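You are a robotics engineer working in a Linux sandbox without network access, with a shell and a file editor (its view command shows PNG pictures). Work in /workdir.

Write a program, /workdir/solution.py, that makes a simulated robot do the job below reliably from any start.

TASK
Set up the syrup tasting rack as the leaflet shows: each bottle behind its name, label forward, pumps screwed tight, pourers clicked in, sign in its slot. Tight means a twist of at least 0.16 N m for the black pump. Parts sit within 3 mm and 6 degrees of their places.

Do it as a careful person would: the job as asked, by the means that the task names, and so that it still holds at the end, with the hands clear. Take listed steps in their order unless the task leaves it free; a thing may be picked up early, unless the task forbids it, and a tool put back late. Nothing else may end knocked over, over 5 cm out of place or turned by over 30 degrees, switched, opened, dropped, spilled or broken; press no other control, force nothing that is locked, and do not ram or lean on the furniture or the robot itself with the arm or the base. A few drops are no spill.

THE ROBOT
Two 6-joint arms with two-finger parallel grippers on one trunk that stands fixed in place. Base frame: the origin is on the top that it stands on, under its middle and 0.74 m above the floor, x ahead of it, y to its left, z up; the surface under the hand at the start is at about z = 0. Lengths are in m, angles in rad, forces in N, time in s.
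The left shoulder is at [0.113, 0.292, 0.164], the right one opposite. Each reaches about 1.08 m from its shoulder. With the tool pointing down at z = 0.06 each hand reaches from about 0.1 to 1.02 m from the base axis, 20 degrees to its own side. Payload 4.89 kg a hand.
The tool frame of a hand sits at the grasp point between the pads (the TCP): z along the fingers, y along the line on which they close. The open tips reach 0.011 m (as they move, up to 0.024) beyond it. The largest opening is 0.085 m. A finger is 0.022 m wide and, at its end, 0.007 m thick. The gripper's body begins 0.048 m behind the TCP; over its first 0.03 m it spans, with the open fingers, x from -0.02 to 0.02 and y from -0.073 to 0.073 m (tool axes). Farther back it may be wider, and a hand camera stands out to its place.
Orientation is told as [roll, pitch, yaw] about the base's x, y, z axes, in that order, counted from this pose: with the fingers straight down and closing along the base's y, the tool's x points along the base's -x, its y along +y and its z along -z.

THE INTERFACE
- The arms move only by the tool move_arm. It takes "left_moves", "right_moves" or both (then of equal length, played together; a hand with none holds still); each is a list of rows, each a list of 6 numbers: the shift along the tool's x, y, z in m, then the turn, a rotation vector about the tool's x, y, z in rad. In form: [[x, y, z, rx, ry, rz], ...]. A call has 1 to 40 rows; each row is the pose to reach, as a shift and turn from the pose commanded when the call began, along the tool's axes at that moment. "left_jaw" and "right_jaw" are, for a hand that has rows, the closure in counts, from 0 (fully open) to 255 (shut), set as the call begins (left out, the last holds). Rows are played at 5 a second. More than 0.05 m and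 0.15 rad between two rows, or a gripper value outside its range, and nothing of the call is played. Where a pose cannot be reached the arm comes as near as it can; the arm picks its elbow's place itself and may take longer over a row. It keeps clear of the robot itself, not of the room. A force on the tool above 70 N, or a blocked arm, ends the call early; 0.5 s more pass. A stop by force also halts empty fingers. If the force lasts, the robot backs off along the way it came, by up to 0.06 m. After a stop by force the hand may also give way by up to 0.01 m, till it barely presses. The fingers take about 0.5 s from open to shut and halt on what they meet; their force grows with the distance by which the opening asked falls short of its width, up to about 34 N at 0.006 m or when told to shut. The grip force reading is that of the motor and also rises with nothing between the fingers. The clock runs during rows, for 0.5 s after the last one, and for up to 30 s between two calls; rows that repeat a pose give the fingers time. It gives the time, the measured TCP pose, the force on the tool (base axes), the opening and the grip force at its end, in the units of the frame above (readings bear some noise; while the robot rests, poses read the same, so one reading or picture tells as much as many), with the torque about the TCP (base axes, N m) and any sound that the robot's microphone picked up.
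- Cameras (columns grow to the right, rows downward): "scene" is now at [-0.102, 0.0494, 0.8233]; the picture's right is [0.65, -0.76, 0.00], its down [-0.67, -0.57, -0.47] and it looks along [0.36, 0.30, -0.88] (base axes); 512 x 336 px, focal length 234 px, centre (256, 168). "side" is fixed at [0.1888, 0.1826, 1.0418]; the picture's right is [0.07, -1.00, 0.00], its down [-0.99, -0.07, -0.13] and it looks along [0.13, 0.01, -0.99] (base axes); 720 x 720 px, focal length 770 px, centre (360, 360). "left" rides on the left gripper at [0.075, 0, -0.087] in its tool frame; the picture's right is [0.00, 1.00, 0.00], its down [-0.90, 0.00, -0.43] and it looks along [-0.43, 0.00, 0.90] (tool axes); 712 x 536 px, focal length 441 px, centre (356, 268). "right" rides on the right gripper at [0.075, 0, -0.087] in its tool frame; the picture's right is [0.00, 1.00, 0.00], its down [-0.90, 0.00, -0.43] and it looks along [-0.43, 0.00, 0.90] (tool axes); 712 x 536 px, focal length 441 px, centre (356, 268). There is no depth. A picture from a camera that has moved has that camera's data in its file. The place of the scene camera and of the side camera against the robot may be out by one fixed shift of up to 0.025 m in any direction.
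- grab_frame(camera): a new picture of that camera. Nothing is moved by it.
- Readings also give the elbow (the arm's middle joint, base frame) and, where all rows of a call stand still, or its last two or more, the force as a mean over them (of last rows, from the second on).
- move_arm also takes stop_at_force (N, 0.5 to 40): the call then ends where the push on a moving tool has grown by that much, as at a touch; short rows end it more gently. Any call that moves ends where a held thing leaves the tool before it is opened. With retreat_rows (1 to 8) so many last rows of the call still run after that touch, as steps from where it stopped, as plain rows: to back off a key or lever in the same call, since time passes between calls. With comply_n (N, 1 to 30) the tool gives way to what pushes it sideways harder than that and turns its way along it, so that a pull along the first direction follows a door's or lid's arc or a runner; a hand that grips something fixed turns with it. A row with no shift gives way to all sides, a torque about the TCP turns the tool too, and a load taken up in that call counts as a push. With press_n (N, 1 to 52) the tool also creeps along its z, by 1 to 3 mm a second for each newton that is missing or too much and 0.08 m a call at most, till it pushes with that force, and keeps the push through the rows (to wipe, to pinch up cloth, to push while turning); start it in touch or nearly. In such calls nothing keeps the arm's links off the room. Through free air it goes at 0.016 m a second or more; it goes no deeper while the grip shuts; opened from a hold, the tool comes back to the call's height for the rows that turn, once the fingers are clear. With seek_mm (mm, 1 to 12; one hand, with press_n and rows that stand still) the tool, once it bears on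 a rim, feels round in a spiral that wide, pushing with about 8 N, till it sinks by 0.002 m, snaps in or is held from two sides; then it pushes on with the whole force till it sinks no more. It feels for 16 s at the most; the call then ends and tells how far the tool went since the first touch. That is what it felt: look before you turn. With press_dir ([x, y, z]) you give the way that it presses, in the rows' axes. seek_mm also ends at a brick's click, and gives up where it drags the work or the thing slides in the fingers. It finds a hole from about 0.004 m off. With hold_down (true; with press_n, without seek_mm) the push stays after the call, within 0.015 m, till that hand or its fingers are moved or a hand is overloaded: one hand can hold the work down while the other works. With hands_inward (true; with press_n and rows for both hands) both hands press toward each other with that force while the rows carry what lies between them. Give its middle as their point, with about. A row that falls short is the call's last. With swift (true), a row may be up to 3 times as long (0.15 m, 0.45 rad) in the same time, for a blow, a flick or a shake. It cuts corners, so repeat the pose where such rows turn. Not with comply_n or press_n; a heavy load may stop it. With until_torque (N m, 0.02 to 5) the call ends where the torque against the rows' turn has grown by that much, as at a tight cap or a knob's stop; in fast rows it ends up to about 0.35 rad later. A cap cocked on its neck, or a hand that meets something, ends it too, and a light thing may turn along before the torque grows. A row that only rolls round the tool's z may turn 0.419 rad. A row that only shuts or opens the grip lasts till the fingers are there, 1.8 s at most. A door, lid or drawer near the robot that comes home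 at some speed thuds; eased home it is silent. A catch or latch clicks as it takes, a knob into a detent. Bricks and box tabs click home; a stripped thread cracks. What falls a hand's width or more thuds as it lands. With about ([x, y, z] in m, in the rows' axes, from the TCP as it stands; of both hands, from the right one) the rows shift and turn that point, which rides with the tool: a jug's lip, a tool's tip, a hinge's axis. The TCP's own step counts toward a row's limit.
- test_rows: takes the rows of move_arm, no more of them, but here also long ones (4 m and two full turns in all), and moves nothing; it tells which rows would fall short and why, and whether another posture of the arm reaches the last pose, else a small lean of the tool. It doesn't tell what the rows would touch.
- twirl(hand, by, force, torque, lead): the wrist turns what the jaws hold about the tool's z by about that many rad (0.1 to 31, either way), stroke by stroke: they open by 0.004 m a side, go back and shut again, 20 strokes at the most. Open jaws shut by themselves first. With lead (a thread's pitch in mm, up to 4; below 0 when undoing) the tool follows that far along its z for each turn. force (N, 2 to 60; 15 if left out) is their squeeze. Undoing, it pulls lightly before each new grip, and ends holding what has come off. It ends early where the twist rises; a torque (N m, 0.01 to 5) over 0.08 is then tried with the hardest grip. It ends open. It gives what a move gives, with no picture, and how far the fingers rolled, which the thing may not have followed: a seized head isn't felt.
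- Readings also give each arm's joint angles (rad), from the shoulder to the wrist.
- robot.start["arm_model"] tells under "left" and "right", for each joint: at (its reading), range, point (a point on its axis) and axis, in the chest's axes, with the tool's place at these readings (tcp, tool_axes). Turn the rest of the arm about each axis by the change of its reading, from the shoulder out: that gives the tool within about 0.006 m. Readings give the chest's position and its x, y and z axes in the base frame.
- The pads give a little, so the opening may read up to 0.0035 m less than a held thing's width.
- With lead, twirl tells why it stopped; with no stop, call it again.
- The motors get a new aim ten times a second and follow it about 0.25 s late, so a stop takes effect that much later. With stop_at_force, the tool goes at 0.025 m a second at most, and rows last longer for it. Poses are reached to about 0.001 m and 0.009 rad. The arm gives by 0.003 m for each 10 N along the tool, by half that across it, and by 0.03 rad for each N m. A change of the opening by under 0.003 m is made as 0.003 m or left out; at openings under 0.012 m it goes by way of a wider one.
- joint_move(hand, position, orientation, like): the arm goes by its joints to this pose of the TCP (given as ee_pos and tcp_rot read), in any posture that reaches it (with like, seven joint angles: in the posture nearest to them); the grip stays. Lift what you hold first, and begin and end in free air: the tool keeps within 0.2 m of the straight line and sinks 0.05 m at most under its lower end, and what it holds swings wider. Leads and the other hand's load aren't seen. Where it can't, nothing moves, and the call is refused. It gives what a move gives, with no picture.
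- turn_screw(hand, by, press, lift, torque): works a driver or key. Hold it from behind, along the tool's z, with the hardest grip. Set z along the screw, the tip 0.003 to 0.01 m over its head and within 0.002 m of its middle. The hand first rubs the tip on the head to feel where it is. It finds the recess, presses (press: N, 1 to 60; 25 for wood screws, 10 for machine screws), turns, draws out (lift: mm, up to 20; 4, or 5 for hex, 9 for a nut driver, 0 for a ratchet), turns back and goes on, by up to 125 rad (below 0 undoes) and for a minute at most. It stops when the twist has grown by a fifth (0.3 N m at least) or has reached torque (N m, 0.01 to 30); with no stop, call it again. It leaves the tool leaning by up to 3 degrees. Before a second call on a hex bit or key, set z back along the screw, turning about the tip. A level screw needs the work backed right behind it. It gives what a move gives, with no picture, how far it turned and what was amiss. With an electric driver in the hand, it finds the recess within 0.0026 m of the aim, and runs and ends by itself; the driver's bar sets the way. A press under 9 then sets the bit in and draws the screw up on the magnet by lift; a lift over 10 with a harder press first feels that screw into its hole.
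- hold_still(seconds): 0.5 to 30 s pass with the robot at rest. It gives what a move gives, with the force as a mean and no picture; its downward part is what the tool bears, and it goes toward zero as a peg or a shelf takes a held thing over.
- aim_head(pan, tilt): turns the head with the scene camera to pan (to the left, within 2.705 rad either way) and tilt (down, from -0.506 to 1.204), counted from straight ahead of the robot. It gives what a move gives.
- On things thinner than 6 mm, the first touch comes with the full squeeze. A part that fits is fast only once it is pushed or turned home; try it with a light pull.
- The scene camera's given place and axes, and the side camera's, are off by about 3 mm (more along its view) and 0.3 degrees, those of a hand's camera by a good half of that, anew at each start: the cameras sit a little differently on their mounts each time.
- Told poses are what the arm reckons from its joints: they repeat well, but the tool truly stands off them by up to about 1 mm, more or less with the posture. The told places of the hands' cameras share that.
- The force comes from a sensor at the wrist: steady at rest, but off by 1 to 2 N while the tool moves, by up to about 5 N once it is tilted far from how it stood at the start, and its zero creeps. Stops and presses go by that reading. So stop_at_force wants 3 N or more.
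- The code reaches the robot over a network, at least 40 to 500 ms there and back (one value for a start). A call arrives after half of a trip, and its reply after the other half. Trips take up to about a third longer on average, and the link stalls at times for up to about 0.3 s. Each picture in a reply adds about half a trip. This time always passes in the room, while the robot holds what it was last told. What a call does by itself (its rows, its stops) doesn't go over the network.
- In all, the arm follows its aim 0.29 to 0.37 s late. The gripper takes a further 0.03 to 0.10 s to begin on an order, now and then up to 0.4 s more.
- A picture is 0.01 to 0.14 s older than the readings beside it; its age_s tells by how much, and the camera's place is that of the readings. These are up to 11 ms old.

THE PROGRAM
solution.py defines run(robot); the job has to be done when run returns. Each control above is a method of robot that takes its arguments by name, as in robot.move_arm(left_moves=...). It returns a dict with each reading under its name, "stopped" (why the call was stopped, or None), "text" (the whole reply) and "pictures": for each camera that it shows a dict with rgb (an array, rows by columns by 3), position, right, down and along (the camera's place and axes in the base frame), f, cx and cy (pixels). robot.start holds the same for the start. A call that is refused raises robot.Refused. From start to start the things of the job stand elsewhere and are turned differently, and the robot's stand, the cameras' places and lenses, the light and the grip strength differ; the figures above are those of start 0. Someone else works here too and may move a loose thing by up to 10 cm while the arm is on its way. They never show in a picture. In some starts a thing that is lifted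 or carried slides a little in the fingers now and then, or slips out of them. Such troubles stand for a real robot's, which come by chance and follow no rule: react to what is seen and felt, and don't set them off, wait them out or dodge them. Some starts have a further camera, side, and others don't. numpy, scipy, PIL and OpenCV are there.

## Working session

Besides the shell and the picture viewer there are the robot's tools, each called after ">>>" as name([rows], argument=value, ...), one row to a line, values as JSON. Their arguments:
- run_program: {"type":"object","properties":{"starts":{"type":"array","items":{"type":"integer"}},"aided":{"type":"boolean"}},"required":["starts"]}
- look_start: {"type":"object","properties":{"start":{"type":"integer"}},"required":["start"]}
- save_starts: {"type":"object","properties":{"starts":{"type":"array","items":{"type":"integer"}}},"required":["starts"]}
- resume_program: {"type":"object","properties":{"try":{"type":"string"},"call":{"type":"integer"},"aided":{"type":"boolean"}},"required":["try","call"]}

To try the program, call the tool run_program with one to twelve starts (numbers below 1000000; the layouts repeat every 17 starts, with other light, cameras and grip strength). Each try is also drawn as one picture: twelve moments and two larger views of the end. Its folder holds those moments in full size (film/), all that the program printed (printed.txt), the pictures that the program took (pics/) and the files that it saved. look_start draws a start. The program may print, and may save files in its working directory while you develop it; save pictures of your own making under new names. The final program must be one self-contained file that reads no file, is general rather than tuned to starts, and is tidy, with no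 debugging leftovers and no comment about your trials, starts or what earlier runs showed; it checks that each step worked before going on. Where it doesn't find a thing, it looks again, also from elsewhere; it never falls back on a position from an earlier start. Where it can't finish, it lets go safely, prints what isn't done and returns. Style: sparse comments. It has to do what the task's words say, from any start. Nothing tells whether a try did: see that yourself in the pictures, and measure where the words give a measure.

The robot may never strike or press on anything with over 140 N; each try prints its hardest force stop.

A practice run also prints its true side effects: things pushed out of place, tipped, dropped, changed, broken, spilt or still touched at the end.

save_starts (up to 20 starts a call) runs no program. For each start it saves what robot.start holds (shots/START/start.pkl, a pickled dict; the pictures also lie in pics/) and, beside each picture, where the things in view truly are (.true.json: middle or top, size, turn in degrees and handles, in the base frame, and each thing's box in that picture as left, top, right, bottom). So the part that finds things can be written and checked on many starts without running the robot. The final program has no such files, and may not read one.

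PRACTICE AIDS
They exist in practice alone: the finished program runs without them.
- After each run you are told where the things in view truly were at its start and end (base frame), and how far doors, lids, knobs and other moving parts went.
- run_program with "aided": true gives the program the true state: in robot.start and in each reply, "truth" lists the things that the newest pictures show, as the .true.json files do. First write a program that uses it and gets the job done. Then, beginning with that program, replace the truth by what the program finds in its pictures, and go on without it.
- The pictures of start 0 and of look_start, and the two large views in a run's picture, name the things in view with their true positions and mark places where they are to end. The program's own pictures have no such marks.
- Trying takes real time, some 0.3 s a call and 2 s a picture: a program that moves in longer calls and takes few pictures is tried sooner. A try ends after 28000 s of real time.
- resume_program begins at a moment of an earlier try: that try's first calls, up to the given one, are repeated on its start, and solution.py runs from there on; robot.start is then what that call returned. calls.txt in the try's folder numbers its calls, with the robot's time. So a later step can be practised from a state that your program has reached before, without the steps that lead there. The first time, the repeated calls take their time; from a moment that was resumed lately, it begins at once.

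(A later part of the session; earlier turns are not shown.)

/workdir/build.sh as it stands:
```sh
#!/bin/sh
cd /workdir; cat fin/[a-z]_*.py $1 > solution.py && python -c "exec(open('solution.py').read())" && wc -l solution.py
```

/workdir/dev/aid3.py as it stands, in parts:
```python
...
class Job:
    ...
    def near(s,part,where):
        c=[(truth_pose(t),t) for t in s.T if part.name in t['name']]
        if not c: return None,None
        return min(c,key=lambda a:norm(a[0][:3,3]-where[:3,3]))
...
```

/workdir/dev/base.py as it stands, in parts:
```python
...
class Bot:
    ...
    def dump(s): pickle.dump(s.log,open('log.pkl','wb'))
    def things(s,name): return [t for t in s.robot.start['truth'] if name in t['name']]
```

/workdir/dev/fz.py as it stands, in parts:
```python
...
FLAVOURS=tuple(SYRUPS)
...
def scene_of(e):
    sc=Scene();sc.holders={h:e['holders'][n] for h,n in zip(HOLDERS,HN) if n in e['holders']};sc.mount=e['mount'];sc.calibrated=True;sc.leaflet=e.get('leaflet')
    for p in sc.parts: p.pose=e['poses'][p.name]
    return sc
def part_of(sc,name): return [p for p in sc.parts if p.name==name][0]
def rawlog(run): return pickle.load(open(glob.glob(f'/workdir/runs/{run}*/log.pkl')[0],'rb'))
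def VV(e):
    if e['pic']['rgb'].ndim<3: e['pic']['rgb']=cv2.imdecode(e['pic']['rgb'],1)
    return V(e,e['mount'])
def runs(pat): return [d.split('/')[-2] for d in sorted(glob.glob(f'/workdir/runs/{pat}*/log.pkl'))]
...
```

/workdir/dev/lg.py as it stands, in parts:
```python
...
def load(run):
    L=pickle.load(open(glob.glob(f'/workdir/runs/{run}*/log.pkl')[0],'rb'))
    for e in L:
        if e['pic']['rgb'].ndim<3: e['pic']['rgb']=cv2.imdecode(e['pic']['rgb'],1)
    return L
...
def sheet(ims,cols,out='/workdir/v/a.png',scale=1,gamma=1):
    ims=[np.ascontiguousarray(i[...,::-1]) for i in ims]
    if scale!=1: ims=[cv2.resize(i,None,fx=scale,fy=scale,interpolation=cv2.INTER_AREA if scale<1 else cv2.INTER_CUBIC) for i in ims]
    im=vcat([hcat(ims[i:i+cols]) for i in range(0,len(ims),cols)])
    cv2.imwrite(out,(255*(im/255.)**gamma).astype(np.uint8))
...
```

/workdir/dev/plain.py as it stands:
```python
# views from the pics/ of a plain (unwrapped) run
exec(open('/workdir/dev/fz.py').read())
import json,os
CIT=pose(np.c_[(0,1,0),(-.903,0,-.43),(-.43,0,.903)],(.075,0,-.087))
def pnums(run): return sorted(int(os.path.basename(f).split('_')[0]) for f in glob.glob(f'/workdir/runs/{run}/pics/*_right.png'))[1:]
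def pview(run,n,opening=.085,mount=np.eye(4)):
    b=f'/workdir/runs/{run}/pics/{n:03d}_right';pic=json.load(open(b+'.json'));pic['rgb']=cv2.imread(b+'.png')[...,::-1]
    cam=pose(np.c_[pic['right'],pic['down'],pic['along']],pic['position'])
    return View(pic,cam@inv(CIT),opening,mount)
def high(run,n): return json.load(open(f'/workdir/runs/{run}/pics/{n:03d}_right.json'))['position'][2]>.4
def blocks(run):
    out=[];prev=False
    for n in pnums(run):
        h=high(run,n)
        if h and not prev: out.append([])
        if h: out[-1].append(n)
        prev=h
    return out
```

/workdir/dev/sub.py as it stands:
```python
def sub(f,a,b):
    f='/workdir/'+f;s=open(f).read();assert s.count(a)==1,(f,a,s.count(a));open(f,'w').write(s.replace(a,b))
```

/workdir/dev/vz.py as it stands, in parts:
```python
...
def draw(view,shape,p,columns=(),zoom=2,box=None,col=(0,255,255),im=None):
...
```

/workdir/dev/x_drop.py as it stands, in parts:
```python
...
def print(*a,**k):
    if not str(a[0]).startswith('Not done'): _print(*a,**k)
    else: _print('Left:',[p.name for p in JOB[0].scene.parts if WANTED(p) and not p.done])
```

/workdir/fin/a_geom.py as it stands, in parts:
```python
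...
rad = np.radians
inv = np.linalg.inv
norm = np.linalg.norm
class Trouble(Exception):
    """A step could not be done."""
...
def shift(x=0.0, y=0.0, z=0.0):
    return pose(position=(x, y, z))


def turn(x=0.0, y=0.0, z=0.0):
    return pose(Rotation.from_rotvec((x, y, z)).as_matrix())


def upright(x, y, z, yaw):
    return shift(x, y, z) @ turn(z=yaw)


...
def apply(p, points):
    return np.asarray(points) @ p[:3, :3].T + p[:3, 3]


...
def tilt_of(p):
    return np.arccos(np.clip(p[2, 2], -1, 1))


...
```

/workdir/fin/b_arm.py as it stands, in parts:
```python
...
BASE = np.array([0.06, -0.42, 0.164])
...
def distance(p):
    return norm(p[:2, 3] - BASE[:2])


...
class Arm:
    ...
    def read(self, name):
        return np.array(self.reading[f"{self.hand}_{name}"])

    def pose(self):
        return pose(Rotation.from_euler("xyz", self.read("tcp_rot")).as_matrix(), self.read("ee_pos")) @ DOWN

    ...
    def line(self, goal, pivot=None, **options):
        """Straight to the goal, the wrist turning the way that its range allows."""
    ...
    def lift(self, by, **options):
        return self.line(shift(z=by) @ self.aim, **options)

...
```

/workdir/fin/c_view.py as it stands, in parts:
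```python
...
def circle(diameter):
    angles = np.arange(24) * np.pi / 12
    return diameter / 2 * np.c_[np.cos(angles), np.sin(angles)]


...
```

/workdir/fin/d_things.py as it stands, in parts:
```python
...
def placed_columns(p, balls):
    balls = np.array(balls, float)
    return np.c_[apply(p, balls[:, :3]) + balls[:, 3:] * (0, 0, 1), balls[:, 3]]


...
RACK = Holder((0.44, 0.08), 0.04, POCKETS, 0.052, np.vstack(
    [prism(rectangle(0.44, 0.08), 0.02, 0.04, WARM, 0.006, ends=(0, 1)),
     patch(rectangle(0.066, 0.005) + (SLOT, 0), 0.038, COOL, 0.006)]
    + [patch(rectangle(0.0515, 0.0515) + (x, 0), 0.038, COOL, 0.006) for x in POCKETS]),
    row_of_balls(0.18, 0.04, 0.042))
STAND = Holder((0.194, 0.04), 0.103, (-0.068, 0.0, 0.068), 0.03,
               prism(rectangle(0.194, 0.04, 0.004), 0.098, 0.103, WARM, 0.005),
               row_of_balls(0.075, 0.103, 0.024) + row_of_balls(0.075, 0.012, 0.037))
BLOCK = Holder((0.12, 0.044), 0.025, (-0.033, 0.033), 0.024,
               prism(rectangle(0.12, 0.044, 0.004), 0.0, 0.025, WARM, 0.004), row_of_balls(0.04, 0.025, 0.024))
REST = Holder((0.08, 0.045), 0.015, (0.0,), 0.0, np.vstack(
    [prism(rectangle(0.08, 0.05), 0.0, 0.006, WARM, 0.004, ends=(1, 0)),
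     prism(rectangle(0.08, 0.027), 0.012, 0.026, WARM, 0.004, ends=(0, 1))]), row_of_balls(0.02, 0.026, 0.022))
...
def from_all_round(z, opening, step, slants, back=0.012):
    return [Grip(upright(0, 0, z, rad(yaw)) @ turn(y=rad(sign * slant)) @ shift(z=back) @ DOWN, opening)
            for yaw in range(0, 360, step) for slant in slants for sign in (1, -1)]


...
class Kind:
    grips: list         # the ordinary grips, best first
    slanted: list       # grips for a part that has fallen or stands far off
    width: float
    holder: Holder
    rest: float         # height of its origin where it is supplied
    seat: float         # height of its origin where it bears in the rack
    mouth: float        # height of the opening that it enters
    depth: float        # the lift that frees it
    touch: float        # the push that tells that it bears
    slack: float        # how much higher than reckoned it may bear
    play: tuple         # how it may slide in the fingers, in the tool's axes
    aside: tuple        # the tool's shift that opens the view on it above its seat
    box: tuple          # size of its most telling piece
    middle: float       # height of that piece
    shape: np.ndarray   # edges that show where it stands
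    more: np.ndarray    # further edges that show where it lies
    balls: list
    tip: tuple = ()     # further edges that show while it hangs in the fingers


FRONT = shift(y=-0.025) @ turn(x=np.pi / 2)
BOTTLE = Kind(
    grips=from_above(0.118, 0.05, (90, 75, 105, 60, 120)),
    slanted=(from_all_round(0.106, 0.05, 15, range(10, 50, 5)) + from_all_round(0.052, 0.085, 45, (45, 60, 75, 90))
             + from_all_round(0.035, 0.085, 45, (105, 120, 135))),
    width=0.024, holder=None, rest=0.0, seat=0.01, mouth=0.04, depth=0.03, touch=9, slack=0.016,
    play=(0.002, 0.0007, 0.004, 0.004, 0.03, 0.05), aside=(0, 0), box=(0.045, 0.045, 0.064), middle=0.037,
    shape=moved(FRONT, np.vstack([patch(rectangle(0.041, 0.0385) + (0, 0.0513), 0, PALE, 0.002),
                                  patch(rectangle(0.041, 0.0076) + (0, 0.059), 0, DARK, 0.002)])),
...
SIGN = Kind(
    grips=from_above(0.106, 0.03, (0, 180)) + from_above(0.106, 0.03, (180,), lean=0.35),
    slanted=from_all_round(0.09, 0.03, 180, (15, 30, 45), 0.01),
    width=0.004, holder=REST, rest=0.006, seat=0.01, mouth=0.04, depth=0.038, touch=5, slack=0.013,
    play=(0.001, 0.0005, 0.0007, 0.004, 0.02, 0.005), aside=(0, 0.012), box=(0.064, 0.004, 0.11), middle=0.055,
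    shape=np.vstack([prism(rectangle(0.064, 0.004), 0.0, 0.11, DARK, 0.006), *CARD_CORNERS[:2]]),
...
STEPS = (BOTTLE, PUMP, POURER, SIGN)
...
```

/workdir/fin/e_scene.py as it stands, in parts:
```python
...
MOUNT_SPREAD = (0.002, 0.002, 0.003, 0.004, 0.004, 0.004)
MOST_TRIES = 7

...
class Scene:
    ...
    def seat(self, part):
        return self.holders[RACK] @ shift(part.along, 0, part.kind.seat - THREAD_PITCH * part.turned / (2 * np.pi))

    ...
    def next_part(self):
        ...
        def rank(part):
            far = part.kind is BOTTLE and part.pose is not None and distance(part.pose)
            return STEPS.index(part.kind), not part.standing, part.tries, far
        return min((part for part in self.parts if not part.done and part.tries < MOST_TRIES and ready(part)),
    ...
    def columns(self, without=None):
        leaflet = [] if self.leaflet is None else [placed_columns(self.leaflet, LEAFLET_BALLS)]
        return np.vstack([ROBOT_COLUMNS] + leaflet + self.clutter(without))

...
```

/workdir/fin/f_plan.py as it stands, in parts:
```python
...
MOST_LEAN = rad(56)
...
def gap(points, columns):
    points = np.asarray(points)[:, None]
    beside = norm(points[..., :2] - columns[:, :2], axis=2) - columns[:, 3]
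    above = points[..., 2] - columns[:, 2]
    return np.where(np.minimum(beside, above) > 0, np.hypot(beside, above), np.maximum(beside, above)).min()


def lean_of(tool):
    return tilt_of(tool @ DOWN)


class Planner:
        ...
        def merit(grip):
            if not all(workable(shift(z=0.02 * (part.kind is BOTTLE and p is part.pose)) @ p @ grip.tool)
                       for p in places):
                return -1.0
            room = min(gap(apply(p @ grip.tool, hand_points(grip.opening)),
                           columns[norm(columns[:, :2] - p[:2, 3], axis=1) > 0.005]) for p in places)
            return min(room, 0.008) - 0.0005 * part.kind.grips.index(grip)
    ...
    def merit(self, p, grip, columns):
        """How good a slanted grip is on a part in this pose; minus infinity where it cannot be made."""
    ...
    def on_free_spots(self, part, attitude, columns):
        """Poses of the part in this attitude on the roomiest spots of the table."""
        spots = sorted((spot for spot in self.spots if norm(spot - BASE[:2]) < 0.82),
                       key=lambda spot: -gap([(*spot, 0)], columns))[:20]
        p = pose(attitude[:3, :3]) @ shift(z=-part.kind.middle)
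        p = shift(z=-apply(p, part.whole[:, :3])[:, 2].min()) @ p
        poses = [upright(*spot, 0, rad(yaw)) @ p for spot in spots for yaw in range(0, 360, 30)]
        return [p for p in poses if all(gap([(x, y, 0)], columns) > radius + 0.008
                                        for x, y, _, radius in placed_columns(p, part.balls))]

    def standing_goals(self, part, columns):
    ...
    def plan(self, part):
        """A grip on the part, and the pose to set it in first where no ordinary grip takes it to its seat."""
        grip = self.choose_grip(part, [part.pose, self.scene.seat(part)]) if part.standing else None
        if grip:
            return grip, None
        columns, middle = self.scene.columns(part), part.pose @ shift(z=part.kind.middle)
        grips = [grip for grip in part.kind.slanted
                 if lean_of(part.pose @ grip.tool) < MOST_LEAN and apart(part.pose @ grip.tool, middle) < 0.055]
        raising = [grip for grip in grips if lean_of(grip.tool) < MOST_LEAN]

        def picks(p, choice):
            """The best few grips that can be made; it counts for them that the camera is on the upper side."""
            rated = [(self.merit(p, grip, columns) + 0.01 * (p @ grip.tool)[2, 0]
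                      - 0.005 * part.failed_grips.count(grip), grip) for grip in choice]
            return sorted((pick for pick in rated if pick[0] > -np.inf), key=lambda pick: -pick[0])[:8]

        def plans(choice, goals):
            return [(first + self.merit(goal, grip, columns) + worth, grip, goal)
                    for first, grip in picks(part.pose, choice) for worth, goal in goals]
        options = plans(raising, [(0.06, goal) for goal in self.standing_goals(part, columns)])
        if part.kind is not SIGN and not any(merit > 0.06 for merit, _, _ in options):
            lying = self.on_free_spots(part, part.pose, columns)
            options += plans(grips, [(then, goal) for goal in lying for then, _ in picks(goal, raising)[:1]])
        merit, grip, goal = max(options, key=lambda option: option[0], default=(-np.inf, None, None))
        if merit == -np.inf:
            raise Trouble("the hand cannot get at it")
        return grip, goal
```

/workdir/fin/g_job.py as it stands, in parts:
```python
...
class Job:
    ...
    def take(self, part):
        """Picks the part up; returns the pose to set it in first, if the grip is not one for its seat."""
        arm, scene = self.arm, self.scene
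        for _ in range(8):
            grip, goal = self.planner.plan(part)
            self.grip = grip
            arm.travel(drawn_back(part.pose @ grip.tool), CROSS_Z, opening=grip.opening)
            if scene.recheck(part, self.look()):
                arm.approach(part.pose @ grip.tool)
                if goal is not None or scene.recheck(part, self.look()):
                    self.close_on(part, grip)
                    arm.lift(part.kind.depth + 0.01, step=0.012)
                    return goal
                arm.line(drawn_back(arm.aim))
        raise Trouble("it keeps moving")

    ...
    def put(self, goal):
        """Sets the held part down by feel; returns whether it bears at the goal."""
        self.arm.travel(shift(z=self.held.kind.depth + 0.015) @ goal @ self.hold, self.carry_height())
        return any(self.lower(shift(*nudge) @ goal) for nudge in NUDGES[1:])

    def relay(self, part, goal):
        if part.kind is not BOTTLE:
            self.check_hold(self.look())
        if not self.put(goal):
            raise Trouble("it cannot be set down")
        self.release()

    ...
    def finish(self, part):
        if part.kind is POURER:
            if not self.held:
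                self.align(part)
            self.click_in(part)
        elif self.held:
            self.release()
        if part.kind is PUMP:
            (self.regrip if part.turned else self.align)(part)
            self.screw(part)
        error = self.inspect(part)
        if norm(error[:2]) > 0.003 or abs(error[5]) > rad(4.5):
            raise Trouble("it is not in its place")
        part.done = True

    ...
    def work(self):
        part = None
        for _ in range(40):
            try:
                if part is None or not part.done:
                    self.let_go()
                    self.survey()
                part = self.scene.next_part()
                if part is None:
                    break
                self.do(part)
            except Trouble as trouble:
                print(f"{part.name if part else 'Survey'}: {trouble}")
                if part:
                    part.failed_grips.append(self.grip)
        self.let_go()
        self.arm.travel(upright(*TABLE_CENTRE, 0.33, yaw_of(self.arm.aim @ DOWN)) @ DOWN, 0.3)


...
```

```bash
cd /workdir
cat > dev/mk_lay.py <<'EOF'
exec(open('/workdir/dev/fz.py').read())
out={}
for r in runs('03')+runs('029'):
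    k=int(r.split('start')[1])%17
    if k in out or r.startswith('033'): continue
    L=rawlog(r);e=[e for e in L if e['tag']!='look_round'][0]
    if e.get('leaflet') is None or len(e['holders'])<4 or any(v is None for v in e['poses'].values()): continue
    out[k]={x:e[x] for x in ('holders','mount','leaflet','poses')}
print(sorted(out));pickle.dump(out,open('/workdir/cache/lay.pkl','wb'))
EOF
python dev/mk_lay.py; cat dev/par.sh
cat > dev/t_cov.py <<'EOF'
# planner coverage on synthetic tipped-over bottles
exec(open('/workdir/dev/fz.py').read())
LAY=pickle.load(open('/workdir/cache/lay.pkl','rb'))
def rects(sc,skip):
    R=[(sc.holders[RACK],.44,.08),(sc.holders[STAND],.194,.074),(sc.holders[BLOCK],.12,.044),(sc.holders[REST],.08,.05),(sc.leaflet@shift(y=.095),.42,.19),(upright(0,0,0,0),.1,.1),(upright(.06,.42,0,0),.15,.15)]
    return R+[(p.pose,.05,.05) for p in sc.parts[:5] if p is not skip]
def cases(n=4):
    rng=np.random.default_rng(1)
    for k in sorted(LAY):
        order=sorted(range(5),key=lambda i:distance(LAY[k]['poses'][FLAVOURS[i]]))
        for j,i in enumerate(order):
            got=0
            for _ in range(60):
                sc=scene_of(LAY[k]);b=sc.parts[i];P0=b.pose
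                for q in order[:j]: sc.parts[q].pose=sc.seat(sc.parts[q])
                P=shift(*rng.normal(size=2)*.012)@P0@turn(z=rng.integers(4)*np.pi/2+rng.normal()*.35)@shift(.02,0,.025)@turn(y=np.pi/2)@turn(z=rng.integers(4)*np.pi/2)
                pts=apply(P,[(x,y,z) for z in np.linspace(0,.08,9) for x in(-.025,.025) for y in (-.025,.025)]+[(x,y,z) for z in (.095,.112) for x in(-.012,.012) for y in (-.012,.012)])
                if any((abs(apply(inv(p),pts)[:,:2])<(w/2,d/2)).all(1).any() for p,w,d in rects(sc,b)): continue
                pl=Planner(scene_of(LAY[k]));pl.scene=sc
                for q in sc.parts[:5]: q.pose=sc.seat(q)
                b.pose=P;yield k,j,sc,pl,b
                got+=1
                if got==n: break
def chain_of(sc,pl,p):
    o='';ok=False
    for k in range(4):
        try: g,goal=pl.plan(p)
        except Trouble as e: o+=' NONE';break
        if goal is None: ok=True;break
        o+=' [z%d s%d l%d>%d t%d m%.0f,%.0f]'%(g.tool[2,3]*1000,np.degrees(lean_of(g.tool)),np.degrees(lean_of(p.pose@g.tool)),np.degrees(lean_of(goal@g.tool)),np.degrees(tilt_of(goal)),1000*pl.merit(p.pose,g,sc.columns(p)),1000*pl.merit(goal,g,sc.columns(p)))
        p.pose=goal
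    return ok,o
if __name__=='__main__':
    for n,(k,j,sc,pl,b) in enumerate(cases(int(sys.argv[2]))):
        if n%2!=int(sys.argv[1]): continue
        r=distance(b.pose@shift(z=.05));out=(b.pose[:2,3]-BASE[:2])@b.pose[:2,2]/distance(b.pose);t0=time.time();ok,o=chain_of(sc,pl,b)
        print(n,'lay',k,'rank',j,'OK' if ok else 'FAIL','r %.2f out %.1f %.0fs'%(r,out,time.time()-t0),o,flush=True)
EOF
head -20 dev/lg.py
```

```text
[0, 1, 2, 3, 4, 5, 6, 7, 8, 9, 10, 11, 12, 13, 14, 15, 16]
#!/bin/sh
cd /workdir; export OMP_NUM_THREADS=1; s=$1; shift
timeout 570 python $s 0 "$@" > /tmp/a0 2>&1 & timeout 570 python $s 1 "$@" > /tmp/a1 2>&1; wait; cat /tmp/a0 /tmp/a1
import cv2,pickle,numpy as np,glob,os,sys
def load(run):
    L=pickle.load(open(glob.glob(f'/workdir/runs/{run}*/log.pkl')[0],'rb'))
    for e in L:
        if e['pic']['rgb'].ndim<3: e['pic']['rgb']=cv2.imdecode(e['pic']['rgb'],1)
    return L
def hcat(ims):
    H=max(i.shape[0] for i in ims);return np.hstack([np.pad(i,((0,H-i.shape[0]),(0,4),(0,0))) for i in ims])
def vcat(ims):
    W=max(i.shape[1] for i in ims);return np.vstack([np.pad(i,((0,4),(0,W-i.shape[1]),(0,0))) for i in ims])
def sheet(ims,cols,out='/workdir/v/a.png',scale=1,gamma=1):
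    ims=[np.ascontiguousarray(i[...,::-1]) for i in ims]
    if scale!=1: ims=[cv2.resize(i,None,fx=scale,fy=scale,interpolation=cv2.INTER_AREA if scale<1 else cv2.INTER_CUBIC) for i in ims]
    im=vcat([hcat(ims[i:i+cols]) for i in range(0,len(ims),cols)])
    cv2.imwrite(out,(255*(im/255.)**gamma).astype(np.uint8))
exec(open('/workdir/src/a_geom.py').read()+open('/workdir/src/b_arm.py').read()+open('/workdir/src/c_parts.py').read())
def truth_pose(t):
    n=t['name'];c=t['centre'];P=upright(*c,rad(t['yaw']))
    if 'bottle' in n: return P@shift(z=-0.056)
    if n=='black pump': return P@shift(0,0.014,0.0195)
```

```bash
cd /workdir && dev/par.sh dev/t_cov.py 2 > /tmp/cov0; wc -l /tmp/cov0; grep -c OK /tmp/cov0; grep FAIL /tmp/cov0 | cut -c1-120; grep OK /tmp/cov0 | head -20 | cut -c1-140
```

```text
168 /tmp/cov0
160
28 lay 3 rank 0 FAIL r 0.66 out -0.7 1s  NONE
48 lay 5 rank 0 FAIL r 0.70 out 1.0 1s  NONE
138 lay 14 rank 0 FAIL r 0.60 out -0.7 1s  NONE
148 lay 15 rank 0 FAIL r 0.57 out -0.9 1s  NONE
3 lay 0 rank 1 FAIL r 0.73 out -1.0 1s  NONE
7 lay 0 rank 3 FAIL r 0.88 out -0.9 1s  NONE
9 lay 0 rank 4 FAIL r 0.92 out 0.0 1s  NONE
149 lay 15 rank 0 FAIL r 0.69 out 0.8 1s  NONE
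0 lay 0 rank 0 OK r 0.72 out 0.4 2s  [z52 s90 l0>0 t89 m6,15] [z60 s45 l44>45 t0 m7,7]
2 lay 0 rank 1 OK r 0.72 out -0.9 3s  [z55 s75 l14>14 t89 m7,12] [z60 s45 l44>45 t0 m7,7]
4 lay 0 rank 2 OK r 0.85 out 0.2 3s  [z52 s89 l0>0 t89 m15,15] [z60 s45 l44>45 t0 m7,7]
6 lay 0 rank 3 OK r 0.96 out 0.7 2s  [z29 s119 l30>30 t90 m3,-2] [z60 s45 l45>45 t0 m7,7]
8 lay 0 rank 4 OK r 0.99 out 0.9 2s  [z29 s119 l29>29 t89 m8,-2] [z60 s45 l44>45 t0 m7,7]
10 lay 1 rank 0 OK r 0.57 out -1.0 4s  [z52 s90 l0>0 t89 m-0,15] [z60 s45 l44>45 t0 m7,7]
12 lay 1 rank 1 OK r 0.70 out 0.3 3s  [z52 s90 l0>0 t89 m15,15] [z60 s45 l44>45 t0 m7,7]
14 lay 1 rank 2 OK r 0.73 out -0.4 3s  [z31 s104 l15>15 t89 m12,12] [z60 s45 l44>45 t0 m7,7]
16 lay 1 rank 3 OK r 0.74 out -0.8 3s  [z31 s104 l15>15 t89 m12,12] [z60 s45 l44>45 t0 m7,7]
18 lay 1 rank 4 OK r 0.95 out 1.0 2s  [z31 s105 l15>15 t90 m12,12] [z60 s45 l44>45 t0 m7,7]
20 lay 2 rank 0 OK r 0.63 out -1.0 2s  [z31 s104 l15>15 t89 m6,12] [z60 s45 l44>45 t0 m7,7]
22 lay 2 rank 2 OK r 0.72 out 0.2 3s  [z52 s89 l0>0 t89 m15,15] [z60 s45 l44>45 t0 m7,7]
24 lay 2 rank 3 OK r 0.78 out 0.2 3s  [z52 s90 l0>0 t90 m15,15] [z60 s45 l44>45 t0 m7,7]
26 lay 2 rank 4 OK r 0.89 out 0.3 3s  [z52 s90 l0>0 t89 m15,15] [z60 s45 l44>45 t0 m7,7]
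30 lay 3 rank 1 OK r 0.67 out -0.7 3s  [z31 s104 l14>14 t89 m2,12] [z60 s45 l44>45 t0 m7,7]
32 lay 3 rank 2 OK r 0.80 out 0.9 3s  [z52 s89 l0>0 t89 m15,15] [z60 s45 l45>45 t0 m7,7]
34 lay 3 rank 3 OK r 0.91 out 1.0 2s  [z31 s105 l15>15 t89 m12,12] [z60 s45 l45>45 t0 m7,7]
36 lay 3 rank 4 OK r 0.88 out 0.2 3s  [z52 s90 l0>0 t89 m15,15] [z60 s45 l44>45 t0 m7,7]
38 lay 4 rank 0 OK r 0.71 out 0.2 3s  [z31 s104 l15>14 t89 m1,12] [z60 s45 l44>45 t0 m7,7]
40 lay 4 rank 1 OK r 0.79 out 1.0 3s  [z52 s89 l0>0 t89 m15,15] [z60 s45 l44>45 t0 m7,7]
```

```bash
cd /workdir && cp -r fin old/fin2 && cp solution.py old/solution_035.py && python - <<'EOF'
exec(open('dev/sub.py').read())
sub('dev/t_cov.py','''                pts=apply(P,[(x,y,z) for z in np.linspace(0,.08,9) for x in(-.025,.025) for y in (-.025,.025)]+[(x,y,z) for z in (.095,.112) for x in(-.012,.012) for y in (-.012,.012)])
                if any((abs(apply(inv(p),pts)[:,:2])<(w/2,d/2)).all(1).any() for p,w,d in rects(sc,b)): continue
''','''                def hit(P):
                    pts=apply(P,[(x,y,z) for z in np.linspace(0,.08,9) for x in(-.025,0,.025) for y in (-.025,0,.025)]+[(x,y,z) for z in (.095,.112) for x in(-.012,.012) for y in (-.012,.012)])
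                    return any((abs(apply(inv(p),pts)[:,:2])<(w/2,d/2)).all(1).any() for p,w,d in rects(sc,b))
                if TIGHT_CASES:
                    if not hit(P): continue
                    c=shift(*P[:3,3]);near=[Q for Q in (shift(*u[:2]*.012)@c@turn(z=u[2]*.4)@inv(c)@P for u in sorted(rng.normal(size=(60,3)),key=norm)) if not hit(Q)]
                    if not near: continue
                    P=near[0]
                elif hit(P): continue
''')
sub('dev/t_cov.py','def rects(','TIGHT_CASES=len(sys.argv)>3\ndef rects(')
EOF
dev/par.sh dev/t_cov.py 1 t > /tmp/cov1; wc -l /tmp/cov1; grep -c OK /tmp/cov1; grep FAIL /tmp/cov1 | cut -c1-120
```

```text
82 /tmp/cov1
61
0 lay 0 rank 0 FAIL r 0.67 out -0.9 1s  NONE
4 lay 0 rank 4 FAIL r 0.94 out 0.0 1s  NONE
6 lay 1 rank 1 FAIL r 0.62 out -0.9 1s  NONE
12 lay 2 rank 2 FAIL r 0.63 out -0.7 1s  NONE
14 lay 2 rank 4 FAIL r 0.88 out -0.1 1s  NONE
24 lay 4 rank 4 FAIL r 0.84 out -0.8 1s  NONE
26 lay 5 rank 1 FAIL r 0.55 out -1.0 1s  NONE
48 lay 9 rank 4 FAIL r 0.81 out -0.7 1s  NONE
50 lay 10 rank 1 FAIL r 0.64 out -0.9 1s  NONE
60 lay 12 rank 1 FAIL r 0.64 out -0.9 1s  NONE
62 lay 12 rank 3 FAIL r 0.88 out 0.3 1s  NONE
74 lay 15 rank 1 FAIL r 0.63 out -0.9 1s  NONE
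9 lay 1 rank 4 FAIL r 0.91 out 0.5 1s  NONE
29 lay 5 rank 4 FAIL r 0.86 out 0.5 1s  NONE
49 lay 10 rank 0 FAIL r 0.66 out -0.7 1s  NONE
51 lay 10 rank 2 FAIL r 0.81 out 1.0 1s  NONE
55 lay 11 rank 1 FAIL r 0.77 out 0.8 1s  NONE
59 lay 12 rank 0 FAIL r 0.66 out -0.5 1s  NONE
63 lay 13 rank 0 FAIL r 0.65 out -0.3 1s  NONE
67 lay 13 rank 4 FAIL r 0.91 out -0.3 1s  NONE
69 lay 14 rank 1 FAIL r 0.62 out -1.0 1s  NONE
```

```bash
cd /workdir && python - <<'EOF'
exec(open('dev/sub.py').read())
f='fin/d_things.py'
sub(f,'''    tip: tuple = ()     # further edges that show while it hangs in the fingers
''','''    tip: tuple = ()     # further edges that show while it hangs in the fingers
    sliding: list = ()  # grips that only serve to push it along the table
''')
sub(f,'''    slanted=(from_all_round(0.106, 0.05, 15, range(10, 50, 5)) + from_all_round(0.052, 0.085, 45, (45, 60, 75, 90))
             + from_all_round(0.035, 0.085, 45, (105, 120, 135))),
''','''    slanted=(from_all_round(0.106, 0.05, 15, range(10, 50, 5))
             + [grip for z, slants in ((0.052, (45, 60, 75, 90)), (0.035, (105, 120, 135)))
                for opening, step in ((0.085, 45), (0.066, 90)) for grip in from_all_round(z, opening, step, slants)]),
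    sliding=from_all_round(0.106, 0.04, 15, (45, 60, 75, 90, 105), 0.016),
''')
f='fin/f_plan.py'
sub(f,'''def lean_of(tool):''','''def room_round(part, p, columns):
    """The distance along the table from each of the part's balls to other things."""
    return np.array([gap([(x, y, 0)], columns) - radius for x, y, _, radius in placed_columns(p, part.balls)])


def lean_of(tool):''')
sub(f,'''        return [p for p in poses if all(gap([(x, y, 0)], columns) > radius + 0.008
                                        for x, y, _, radius in placed_columns(p, part.balls))]
''','''        return [p for p in poses if room_round(part, p, columns).min() > 0.008]

    def ways_out(self, part, columns):
        """Straight rows of poses along which the part can slide into the open."""
        least = np.minimum(room_round(part, part.pose, columns), 0) - 0.003
        ways = [[shift(*k * step) @ part.pose for k in range(count + 1)] for step in circle(0.04) for count in (2, 4, 6)]
        return [way for way in ways if norm(self.spots - way[-1][:2, 3], axis=1).min() < 0.08
                and all((room_round(part, p, columns) > least).all() for p in way)]
''')
sub(f,'''        merit, grip, goal = max(options,''','''        if part.kind is BOTTLE and not any(merit > 0.03 for merit, _, _ in options):
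            pushes = picks(part.pose, [grip for grip in BOTTLE.sliding if lean_of(part.pose @ grip.tool) < MOST_LEAN])
            options += [(first + min(self.merit(p, grip, columns) for p in way) + then - 0.01, grip, way[-1])
                        for way in self.ways_out(part, columns) for then, _ in picks(way[-1], grips)[:1]
                        for first, grip in pushes]
        merit, grip, goal = max(options,''')
EOF
dev/par.sh dev/t_cov.py 1 t > /tmp/cov2; wc -l /tmp/cov2; grep -c OK /tmp/cov2; grep FAIL /tmp/cov2 | cut -c1-120;  grep -E 'z1[01][0-9] s' /tmp/cov2 | cut -c1-150
```

```text
82 /tmp/cov2
79
0 lay 0 rank 0 FAIL r 0.67 out -0.9 4s  NONE
48 lay 9 rank 4 FAIL r 0.81 out -0.7 5s  NONE
49 lay 10 rank 0 FAIL r 0.66 out -0.7 5s  NONE
4 lay 0 rank 4 OK r 0.94 out 0.0 7s  [z106 s90 l30>30 t90 m1,2] [z60 s45 l44>45 t0 m7,7]
6 lay 1 rank 1 OK r 0.62 out -0.9 12s  [z106 s90 l0>0 t89 m15,15] [z60 s45 l44>45 t0 m-3,7]
24 lay 4 rank 4 OK r 0.84 out -0.8 9s  [z101 s104 l21>21 t89 m-6,11] [z60 s45 l44>45 t0 m-5,7]
34 lay 7 rank 0 OK r 0.76 out 1.0 10s  [z106 s90 l15>15 t89 m11,12] [z52 s90 l0>0 t89 m15,15] [z60 s45 l44>45 t0 m7,7]
62 lay 12 rank 3 OK r 0.88 out 0.3 11s  [z101 s104 l15>15 t89 m12,12] [z52 s89 l0>0 t89 m15,15] [z60 s45 l44>45 t0 m7,7]
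74 lay 15 rank 1 OK r 0.63 out -0.9 13s  [z101 s104 l15>15 t90 m12,12] [z52 s90 l0>0 t90 m15,15] [z60 s45 l44>45 t0 m7,7]
9 lay 1 rank 4 OK r 0.91 out 0.5 9s  [z110 s74 l33>33 t89 m-5,-1] [z29 s119 l29>29 t89 m10,10] [z60 s45 l44>45 t0 m7,7]
51 lay 10 rank 2 OK r 0.81 out 1.0 11s  [z106 s90 l0>0 t89 m-3,15] [z52 s89 l0>0 t89 m15,15] [z60 s45 l45>45 t0 m7,7]
55 lay 11 rank 1 OK r 0.77 out 0.8 13s  [z101 s104 l33>33 t89 m-2,9] [z52 s90 l0>0 t89 m15,15] [z60 s45 l45>45 t0 m7,7]
63 lay 13 rank 0 OK r 0.65 out -0.3 11s  [z106 s89 l0>0 t89 m14,15] [z60 s45 l44>45 t0 m-2,7]
67 lay 13 rank 4 OK r 0.91 out -0.3 12s  [z101 s105 l21>21 t89 m11,11] [z52 s90 l0>0 t89 m15,15] [z60 s45 l44>45 t0 m7,7]
69 lay 14 rank 1 OK r 0.62 out -1.0 11s  [z101 s105 l21>21 t89 m-6,3] [z52 s90 l0>0 t89 m15,15] [z60 s45 l44>45 t0 m7,7]
```

```bash
cd /workdir && python - <<'EOF'
exec(open('dev/sub.py').read())
f='fin/g_job.py'
sub(f,'''                    arm.lift(part.kind.depth + 0.01, step=0.012)
''','''                    if grip not in part.kind.sliding:
                        arm.lift(part.kind.depth + 0.01, step=0.012)
''')
sub(f,'''        if not self.put(goal):
            raise Trouble("it cannot be set down")
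''','''        if self.grip in part.kind.sliding:
            self.arm.line(goal @ self.hold, step=0.01, stop_at_force=12)
            self.source = part.pose = self.arm.pose() @ inv(self.hold)
        elif not self.put(goal):
            raise Trouble("it cannot be set down")
''')
sub(f,'''        if norm(error[:2]) > 0.003 or abs(error[5]) > rad(4.5):''','''        lean = 0.002 * (part.kind is SIGN)      # its top, which is what shows, has more play than its middle
        if norm(error[:2]) > 0.003 + lean or abs(error[5]) > rad(4.5):''')
sub(f,"for _ in range(40):","for _ in range(60):")
f='fin/e_scene.py'
sub(f,"MOST_TRIES = 7","PUT_OFF_AFTER, MOST_TRIES = 8, 13")
sub(f,"return STEPS.index(part.kind), not part.standing, part.tries, far","return part.tries >= PUT_OFF_AFTER, STEPS.index(part.kind), not part.standing, part.tries, far")
EOF
./build.sh dev/wrap.py; sed -n 1,60p runs/035_start209/calls.txt | tr '\n' ';'
```

```text
1465 solution.py
1 1.8 s aim_head;2 7.3 s move_arm;3 9.2 s move_arm;4 10.4 s hold_still;5 11.5 s move_arm;6 13.7 s move_arm;7 14.9 s hold_still;8 15.1 s grab_frame;9 17.8 s move_arm;10 19.0 s hold_still;11 19.3 s grab_frame;12 21.9 s move_arm;13 23.2 s hold_still;14 23.4 s grab_frame;15 28.9 s move_arm;16 33.1 s move_arm;17 34.3 s hold_still;18 34.6 s grab_frame;19 37.2 s move_arm;20 38.5 s hold_still;21 38.7 s grab_frame;22 41.4 s move_arm;23 42.6 s hold_still;24 42.8 s grab_frame;25 57.4 s move_arm;26 58.7 s move_arm;27 59.9 s hold_still;28 60.1 s grab_frame;29 64.8 s move_arm;30 66.0 s hold_still;31 66.3 s grab_frame;32 67.9 s move_arm;33 69.6 s move_arm;34 71.3 s move_arm;35 72.7 s move_arm;36 73.9 s hold_still;37 75.8 s move_arm;38 77.0 s move_arm;39 78.3 s move_arm;40 81.6 s move_arm;41 82.8 s hold_still;42 83.1 s grab_frame;43 85.7 s move_arm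;44 87.0 s hold_still;45 87.2 s grab_frame;46 89.9 s move_arm;47 91.1 s hold_still;48 91.3 s grab_frame;49 96.8 s move_arm;50 100.9 s move_arm;51 102.1 s hold_still;52 102.4 s grab_frame;53 105.0 s move_arm;54 106.3 s hold_still;55 106.5 s grab_frame;56 109.2 s move_arm;57 110.4 s hold_still;58 110.6 s grab_frame;59 120.2 s move_arm;60 121.4 s hold_still;
```

>>> resume_program(try="035_start209", call=39, aided=true)

```text
start 209: the program ran to its end; ended at 2106 s after 928 calls; force stops 0; side effects: none; picture: runs/036_start209/film.png
truly, at the start (base frame, m): tasting rack middle [0.194, 0.216, 0.02], turned -131.0 degrees; rose sample bottle middle [0.371, 0.194, 0.056], turned 142.0 degrees; mint sample bottle middle [0.412, 0.082, 0.056], turned -141.0 degrees; mango sample bottle middle [0.28, 0.152, 0.056], turned -145.0 degrees; blueberry sample bottle middle [0.436, 0.313, 0.056], turned -141.0 degrees; caramel sample bottle middle [0.468, 0.155, 0.056], turned -157.0 degrees; tasting sign middle [0.117, -0.061, 0.061], turned -126.0 degrees; black pump middle [0.34, 0.026, 0.084], turned 45.0 degrees; black pump middle [0.292, -0.022, 0.084], turned 45.0 degrees; black pump middle [0.244, -0.07, 0.084], turned 45.0 degrees; steel pourer middle [0.229, 0.078, 0.045], turned -135.0 degrees; steel pourer middle [0.182, 0.032, 0.045], turned -135.0 degrees; leaflet middle [0.561, -0.017, 0.133], turned -136.0 degrees; pump stand middle [0.282, -0.012, 0.052], turned -45.0 degrees; pourer block middle [0.207, 0.054, 0.013], turned -135.0 degrees
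truly, at the end (base frame, m): tasting rack middle [0.194, 0.216, 0.02], turned -131.0 degrees; rose sample bottle middle [0.312, 0.352, 0.066], turned -131.0 degrees; mint sample bottle middle [0.265, 0.299, 0.066], turned -131.0 degrees; mango sample bottle middle [0.214, 0.124, 0.025], turned -32.0 degrees; blueberry sample bottle middle [0.17, 0.19, 0.066], turned -131.0 degrees; caramel sample bottle middle [0.124, 0.135, 0.066], turned -132.0 degrees; tasting sign middle [0.075, 0.079, 0.065], turned -131.0 degrees; black pump middle [0.113, 0.144, 0.086], turned -131.0 degrees; black pump middle [0.292, -0.022, 0.084], turned 45.0 degrees; black pump middle [0.301, 0.361, 0.086], turned -131.0 degrees; steel pourer middle [0.169, 0.191, 0.142], turned -130.0 degrees; steel pourer middle [0.264, 0.3, 0.142], turned -131.0 degrees; pump stand middle [0.282, -0.012, 0.052], turned -45.0 degrees; pourer block middle [0.205, 0.045, 0.013], turned -138.0 degrees; leaflet middle [0.561, -0.017, 0.133], turned -136.0 degrees
mango: it keeps moving
mango: the hand cannot get at it
mango: the hand cannot get at it
mango: the hand cannot get at it
mango: the hand cannot get at it
mango: the hand cannot get at it
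mango: the hand cannot get at it
mango: the hand cannot get at it
mango: the hand cannot get at it
mango: the hand cannot get at it
mango: the hand cannot get at it
mango: the hand cannot get at it
mango: the hand cannot get at it
Not done: mango, mango pump
JUDGE xy mango pump 143.5, yaw mango 99, z/unseen [('mango', -41)]
t 2103.8 calls 926 pics 204 failed lowers 0
```

```bash
cd /workdir && grep -vE 'rack|hold|lower|inspect|snap' runs/036_start209/events.txt | cut -c1-200 | head -60; cat > dev/t_209.py <<'EOF'
exec(open('/workdir/dev/fz.py').read())
L=rawlog('036_start209');E=[(i,e) for i,e in enumerate(L) if e['part']=='mango' and e['tag']!='look_round']
ims=[]
for i,e in E[:4]:
    v=VV(e);sc=scene_of(e);b=part_of(sc,'mango');ims.append(draw(e['pic']['rgb'].copy(),v,b.whole,b.pose) if 0 else e['pic']['rgb'])
sheet(ims,2,scale=.8)
EOF
python dev/t_209.py; grep -n "def draw" -A8 dev/vz.py
```

```text
 115.2 update 4 missing [] fallen [] pic 5
 115.2 == mango call 23
 129.8 recheck False [  4.5  17.8  31.  -89.7  90. ] pic 6
 137.9 recheck False [ -6.9  12.1  31.  -89.7  90. ] pic 7
 143.6 recheck True [ -8.9  11.8  31.  -90.   90. ] pic 8
 149.7 recheck False [-15.5  13.1  31.   -0.3  90. ] pic 9
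 159.6 recheck False [  -3.2   17.    31.  -179.7   90. ] pic 10
 171.1 recheck False [ 0.4 19.2 31.  90.  90. ] pic 11
 178.8 recheck False [10.7 24.3 31.  90.  90. ] pic 12
 184.5 recheck False [ 12.   24.7  31.  179.9  90. ] pic 13
 192.2 recheck False [   6.6   31.6   31.  -179.8   90. ] pic 14
 192.2 take raised it keeps moving
 235.0 update 4 missing ['mango'] fallen [] pic 20
 280.5 update 4 missing [] fallen [('mango', array([245.2, 170.6,  28.7]), array([-0.5, -0.9, -0. ]))] pic 27
 280.5 == mint call 114
 317.5 recheck True [0.5 0.3 0.  0.3 0. ] pic 28
 323.6 recheck True [0.4 0.4 0.  0.1 0. ] pic 29
 337.9    call 131 move_arm stopped in row 8 (right hand): the force on the tool changed by as muc [] [264.9 298.3 134.6] [-0.3, 0.3, -1.3]
 346.1 recheck True [-0.6  1.3 -0.9  0.1  0. ] pic 31
 346.1 == rose call 136
 360.2 recheck True [-1.5 -0.5 -0.   0.   0. ] pic 32
 366.3 recheck True [-1.4 -0.1 -0.   0.   0. ] pic 33
 387.7    call 156 move_arm stopped in row 9 (right hand): the force on the tool changed by as muc [] [311.8 352.6 129.5] [-0.6, 0.5, -1.1]
 396.3 recheck True [-0.1  0.4 -0.1  0.   0. ] pic 35
 396.3 == caramel call 161
 403.5 recheck True [-0.8  0.5  0.  -0.2  0. ] pic 36
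 409.7 recheck True [-0.8  0.6  0.  -0.4  0. ] pic 37
 424.2    call 179 move_arm stopped in row 9 (right hand): the force on the tool changed by as muc [] [124.1 135.4 129.1] [-0.7, 0.2, -2.1]
 432.3 recheck True [ 0.1  1.3 -1.4 -0.1  0. ] pic 39
 432.3 == blueberry call 184
 440.1 recheck True [-0.8  0.6  0.   0.3  0. ] pic 40
 446.4 recheck True [-0.8  0.8 -0.   0.2  0. ] pic 41
 460.7    call 202 move_arm stopped in row 8 (right hand): the force on the tool changed by as muc [] [170.5 189.2 128.3] [-0.6, 0.7, -1.2]
 468.8 recheck True [-1.1  0.7 -0.4  0.3  0. ] pic 43
 468.8 == mango call 207
 468.8 plan raised the hand cannot get at it
 468.8 take raised the hand cannot get at it
 509.1 update 4 missing ['mango'] fallen [] pic 49
 535.6 update 4 missing [] fallen [('mango', array([244.8, 170.2,  25.9]), array([-0.5, -0.9, -0. ]))] pic 53
 535.6 == mango call 243
 535.6 plan raised the hand cannot get at it
 535.6 take raised the hand cannot get at it
 600.1 update 4 missing ['mango'] fallen [] pic 59
 642.1 update 4 missing [] fallen [('mango', array([245.4, 169.8,  27.9]), array([-0.5, -0.9, -0. ]))] pic 66
 642.1 == mango call 287
 642.1 plan raised the hand cannot get at it
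 642.1 take raised the hand cannot get at it
 706.0 update 4 missing ['mango'] fallen [] pic 72
 749.2 update 4 missing [] fallen [('mango', array([245.2, 169.9,  26.1]), array([-0.5, -0.9,  0. ]))] pic 79
 749.2 == mango call 331
 749.2 plan raised the hand cannot get at it
 749.2 take raised the hand cannot get at it
 812.6 update 4 missing ['mango'] fallen [] pic 85
 839.7 update 4 missing [] fallen [('mango', array([245. , 170.1,  26. ]), array([-0.5, -0.9,  0. ]))] pic 89
 839.7 == mango call 365
 839.7 plan raised the hand cannot get at it
 839.7 take raised the hand cannot get at it
 904.0 update 4 missing ['mango'] fallen [] pic 95
 946.1 update 4 missing [] fallen [('mango', array([245.5, 169.7,  26.2]), array([-0.5, -0.9,  0. ]))] pic 102
 946.1 == mango call 409
5:def draw(view,shape,p,columns=(),zoom=2,box=None,col=(0,255,255),im=None):
6-    if im is None: im=cv2.resize(np.clip(view.image[...,:3]*170,0,255).astype(np.uint8),None,fx=zoom,fy=zoom,interpolation=cv2.INTER_CUBIC)
7-    s=moved(p,shape);tc=view.camera[:3,3]-s[:,:3]
8-    l,r=((s[:,k:k+3]*tc).sum(1)>0 for k in(6,9));s=s[l!=r];s=s[~view.hidden(s[:,:3],columns)]
9-    uv=view.project(s[:,:3]);ok=view.sample(uv[None])[1][0] if len(uv) else []
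10-    for u in uv[ok]:
11-        x,y=((u+.5)*zoom-.5).round().astype(int);im[max(y-zoom//3,0):y+1,max(x-zoom//3,0):x+1]=col
12-    if box is not None:
13-        c=((view.project(p[:3,3]+(0,0,box[2]))+.5)*zoom).astype(int);im=np.pad(im,((2000,2000),(2000,2000),(0,0)))[c[1]+2000-box[1]*zoom:c[1]+2000+box[1]*zoom,c[0]+2000-box[0]*zoom:c[0]+2000+box[0]*zoom].copy()
```

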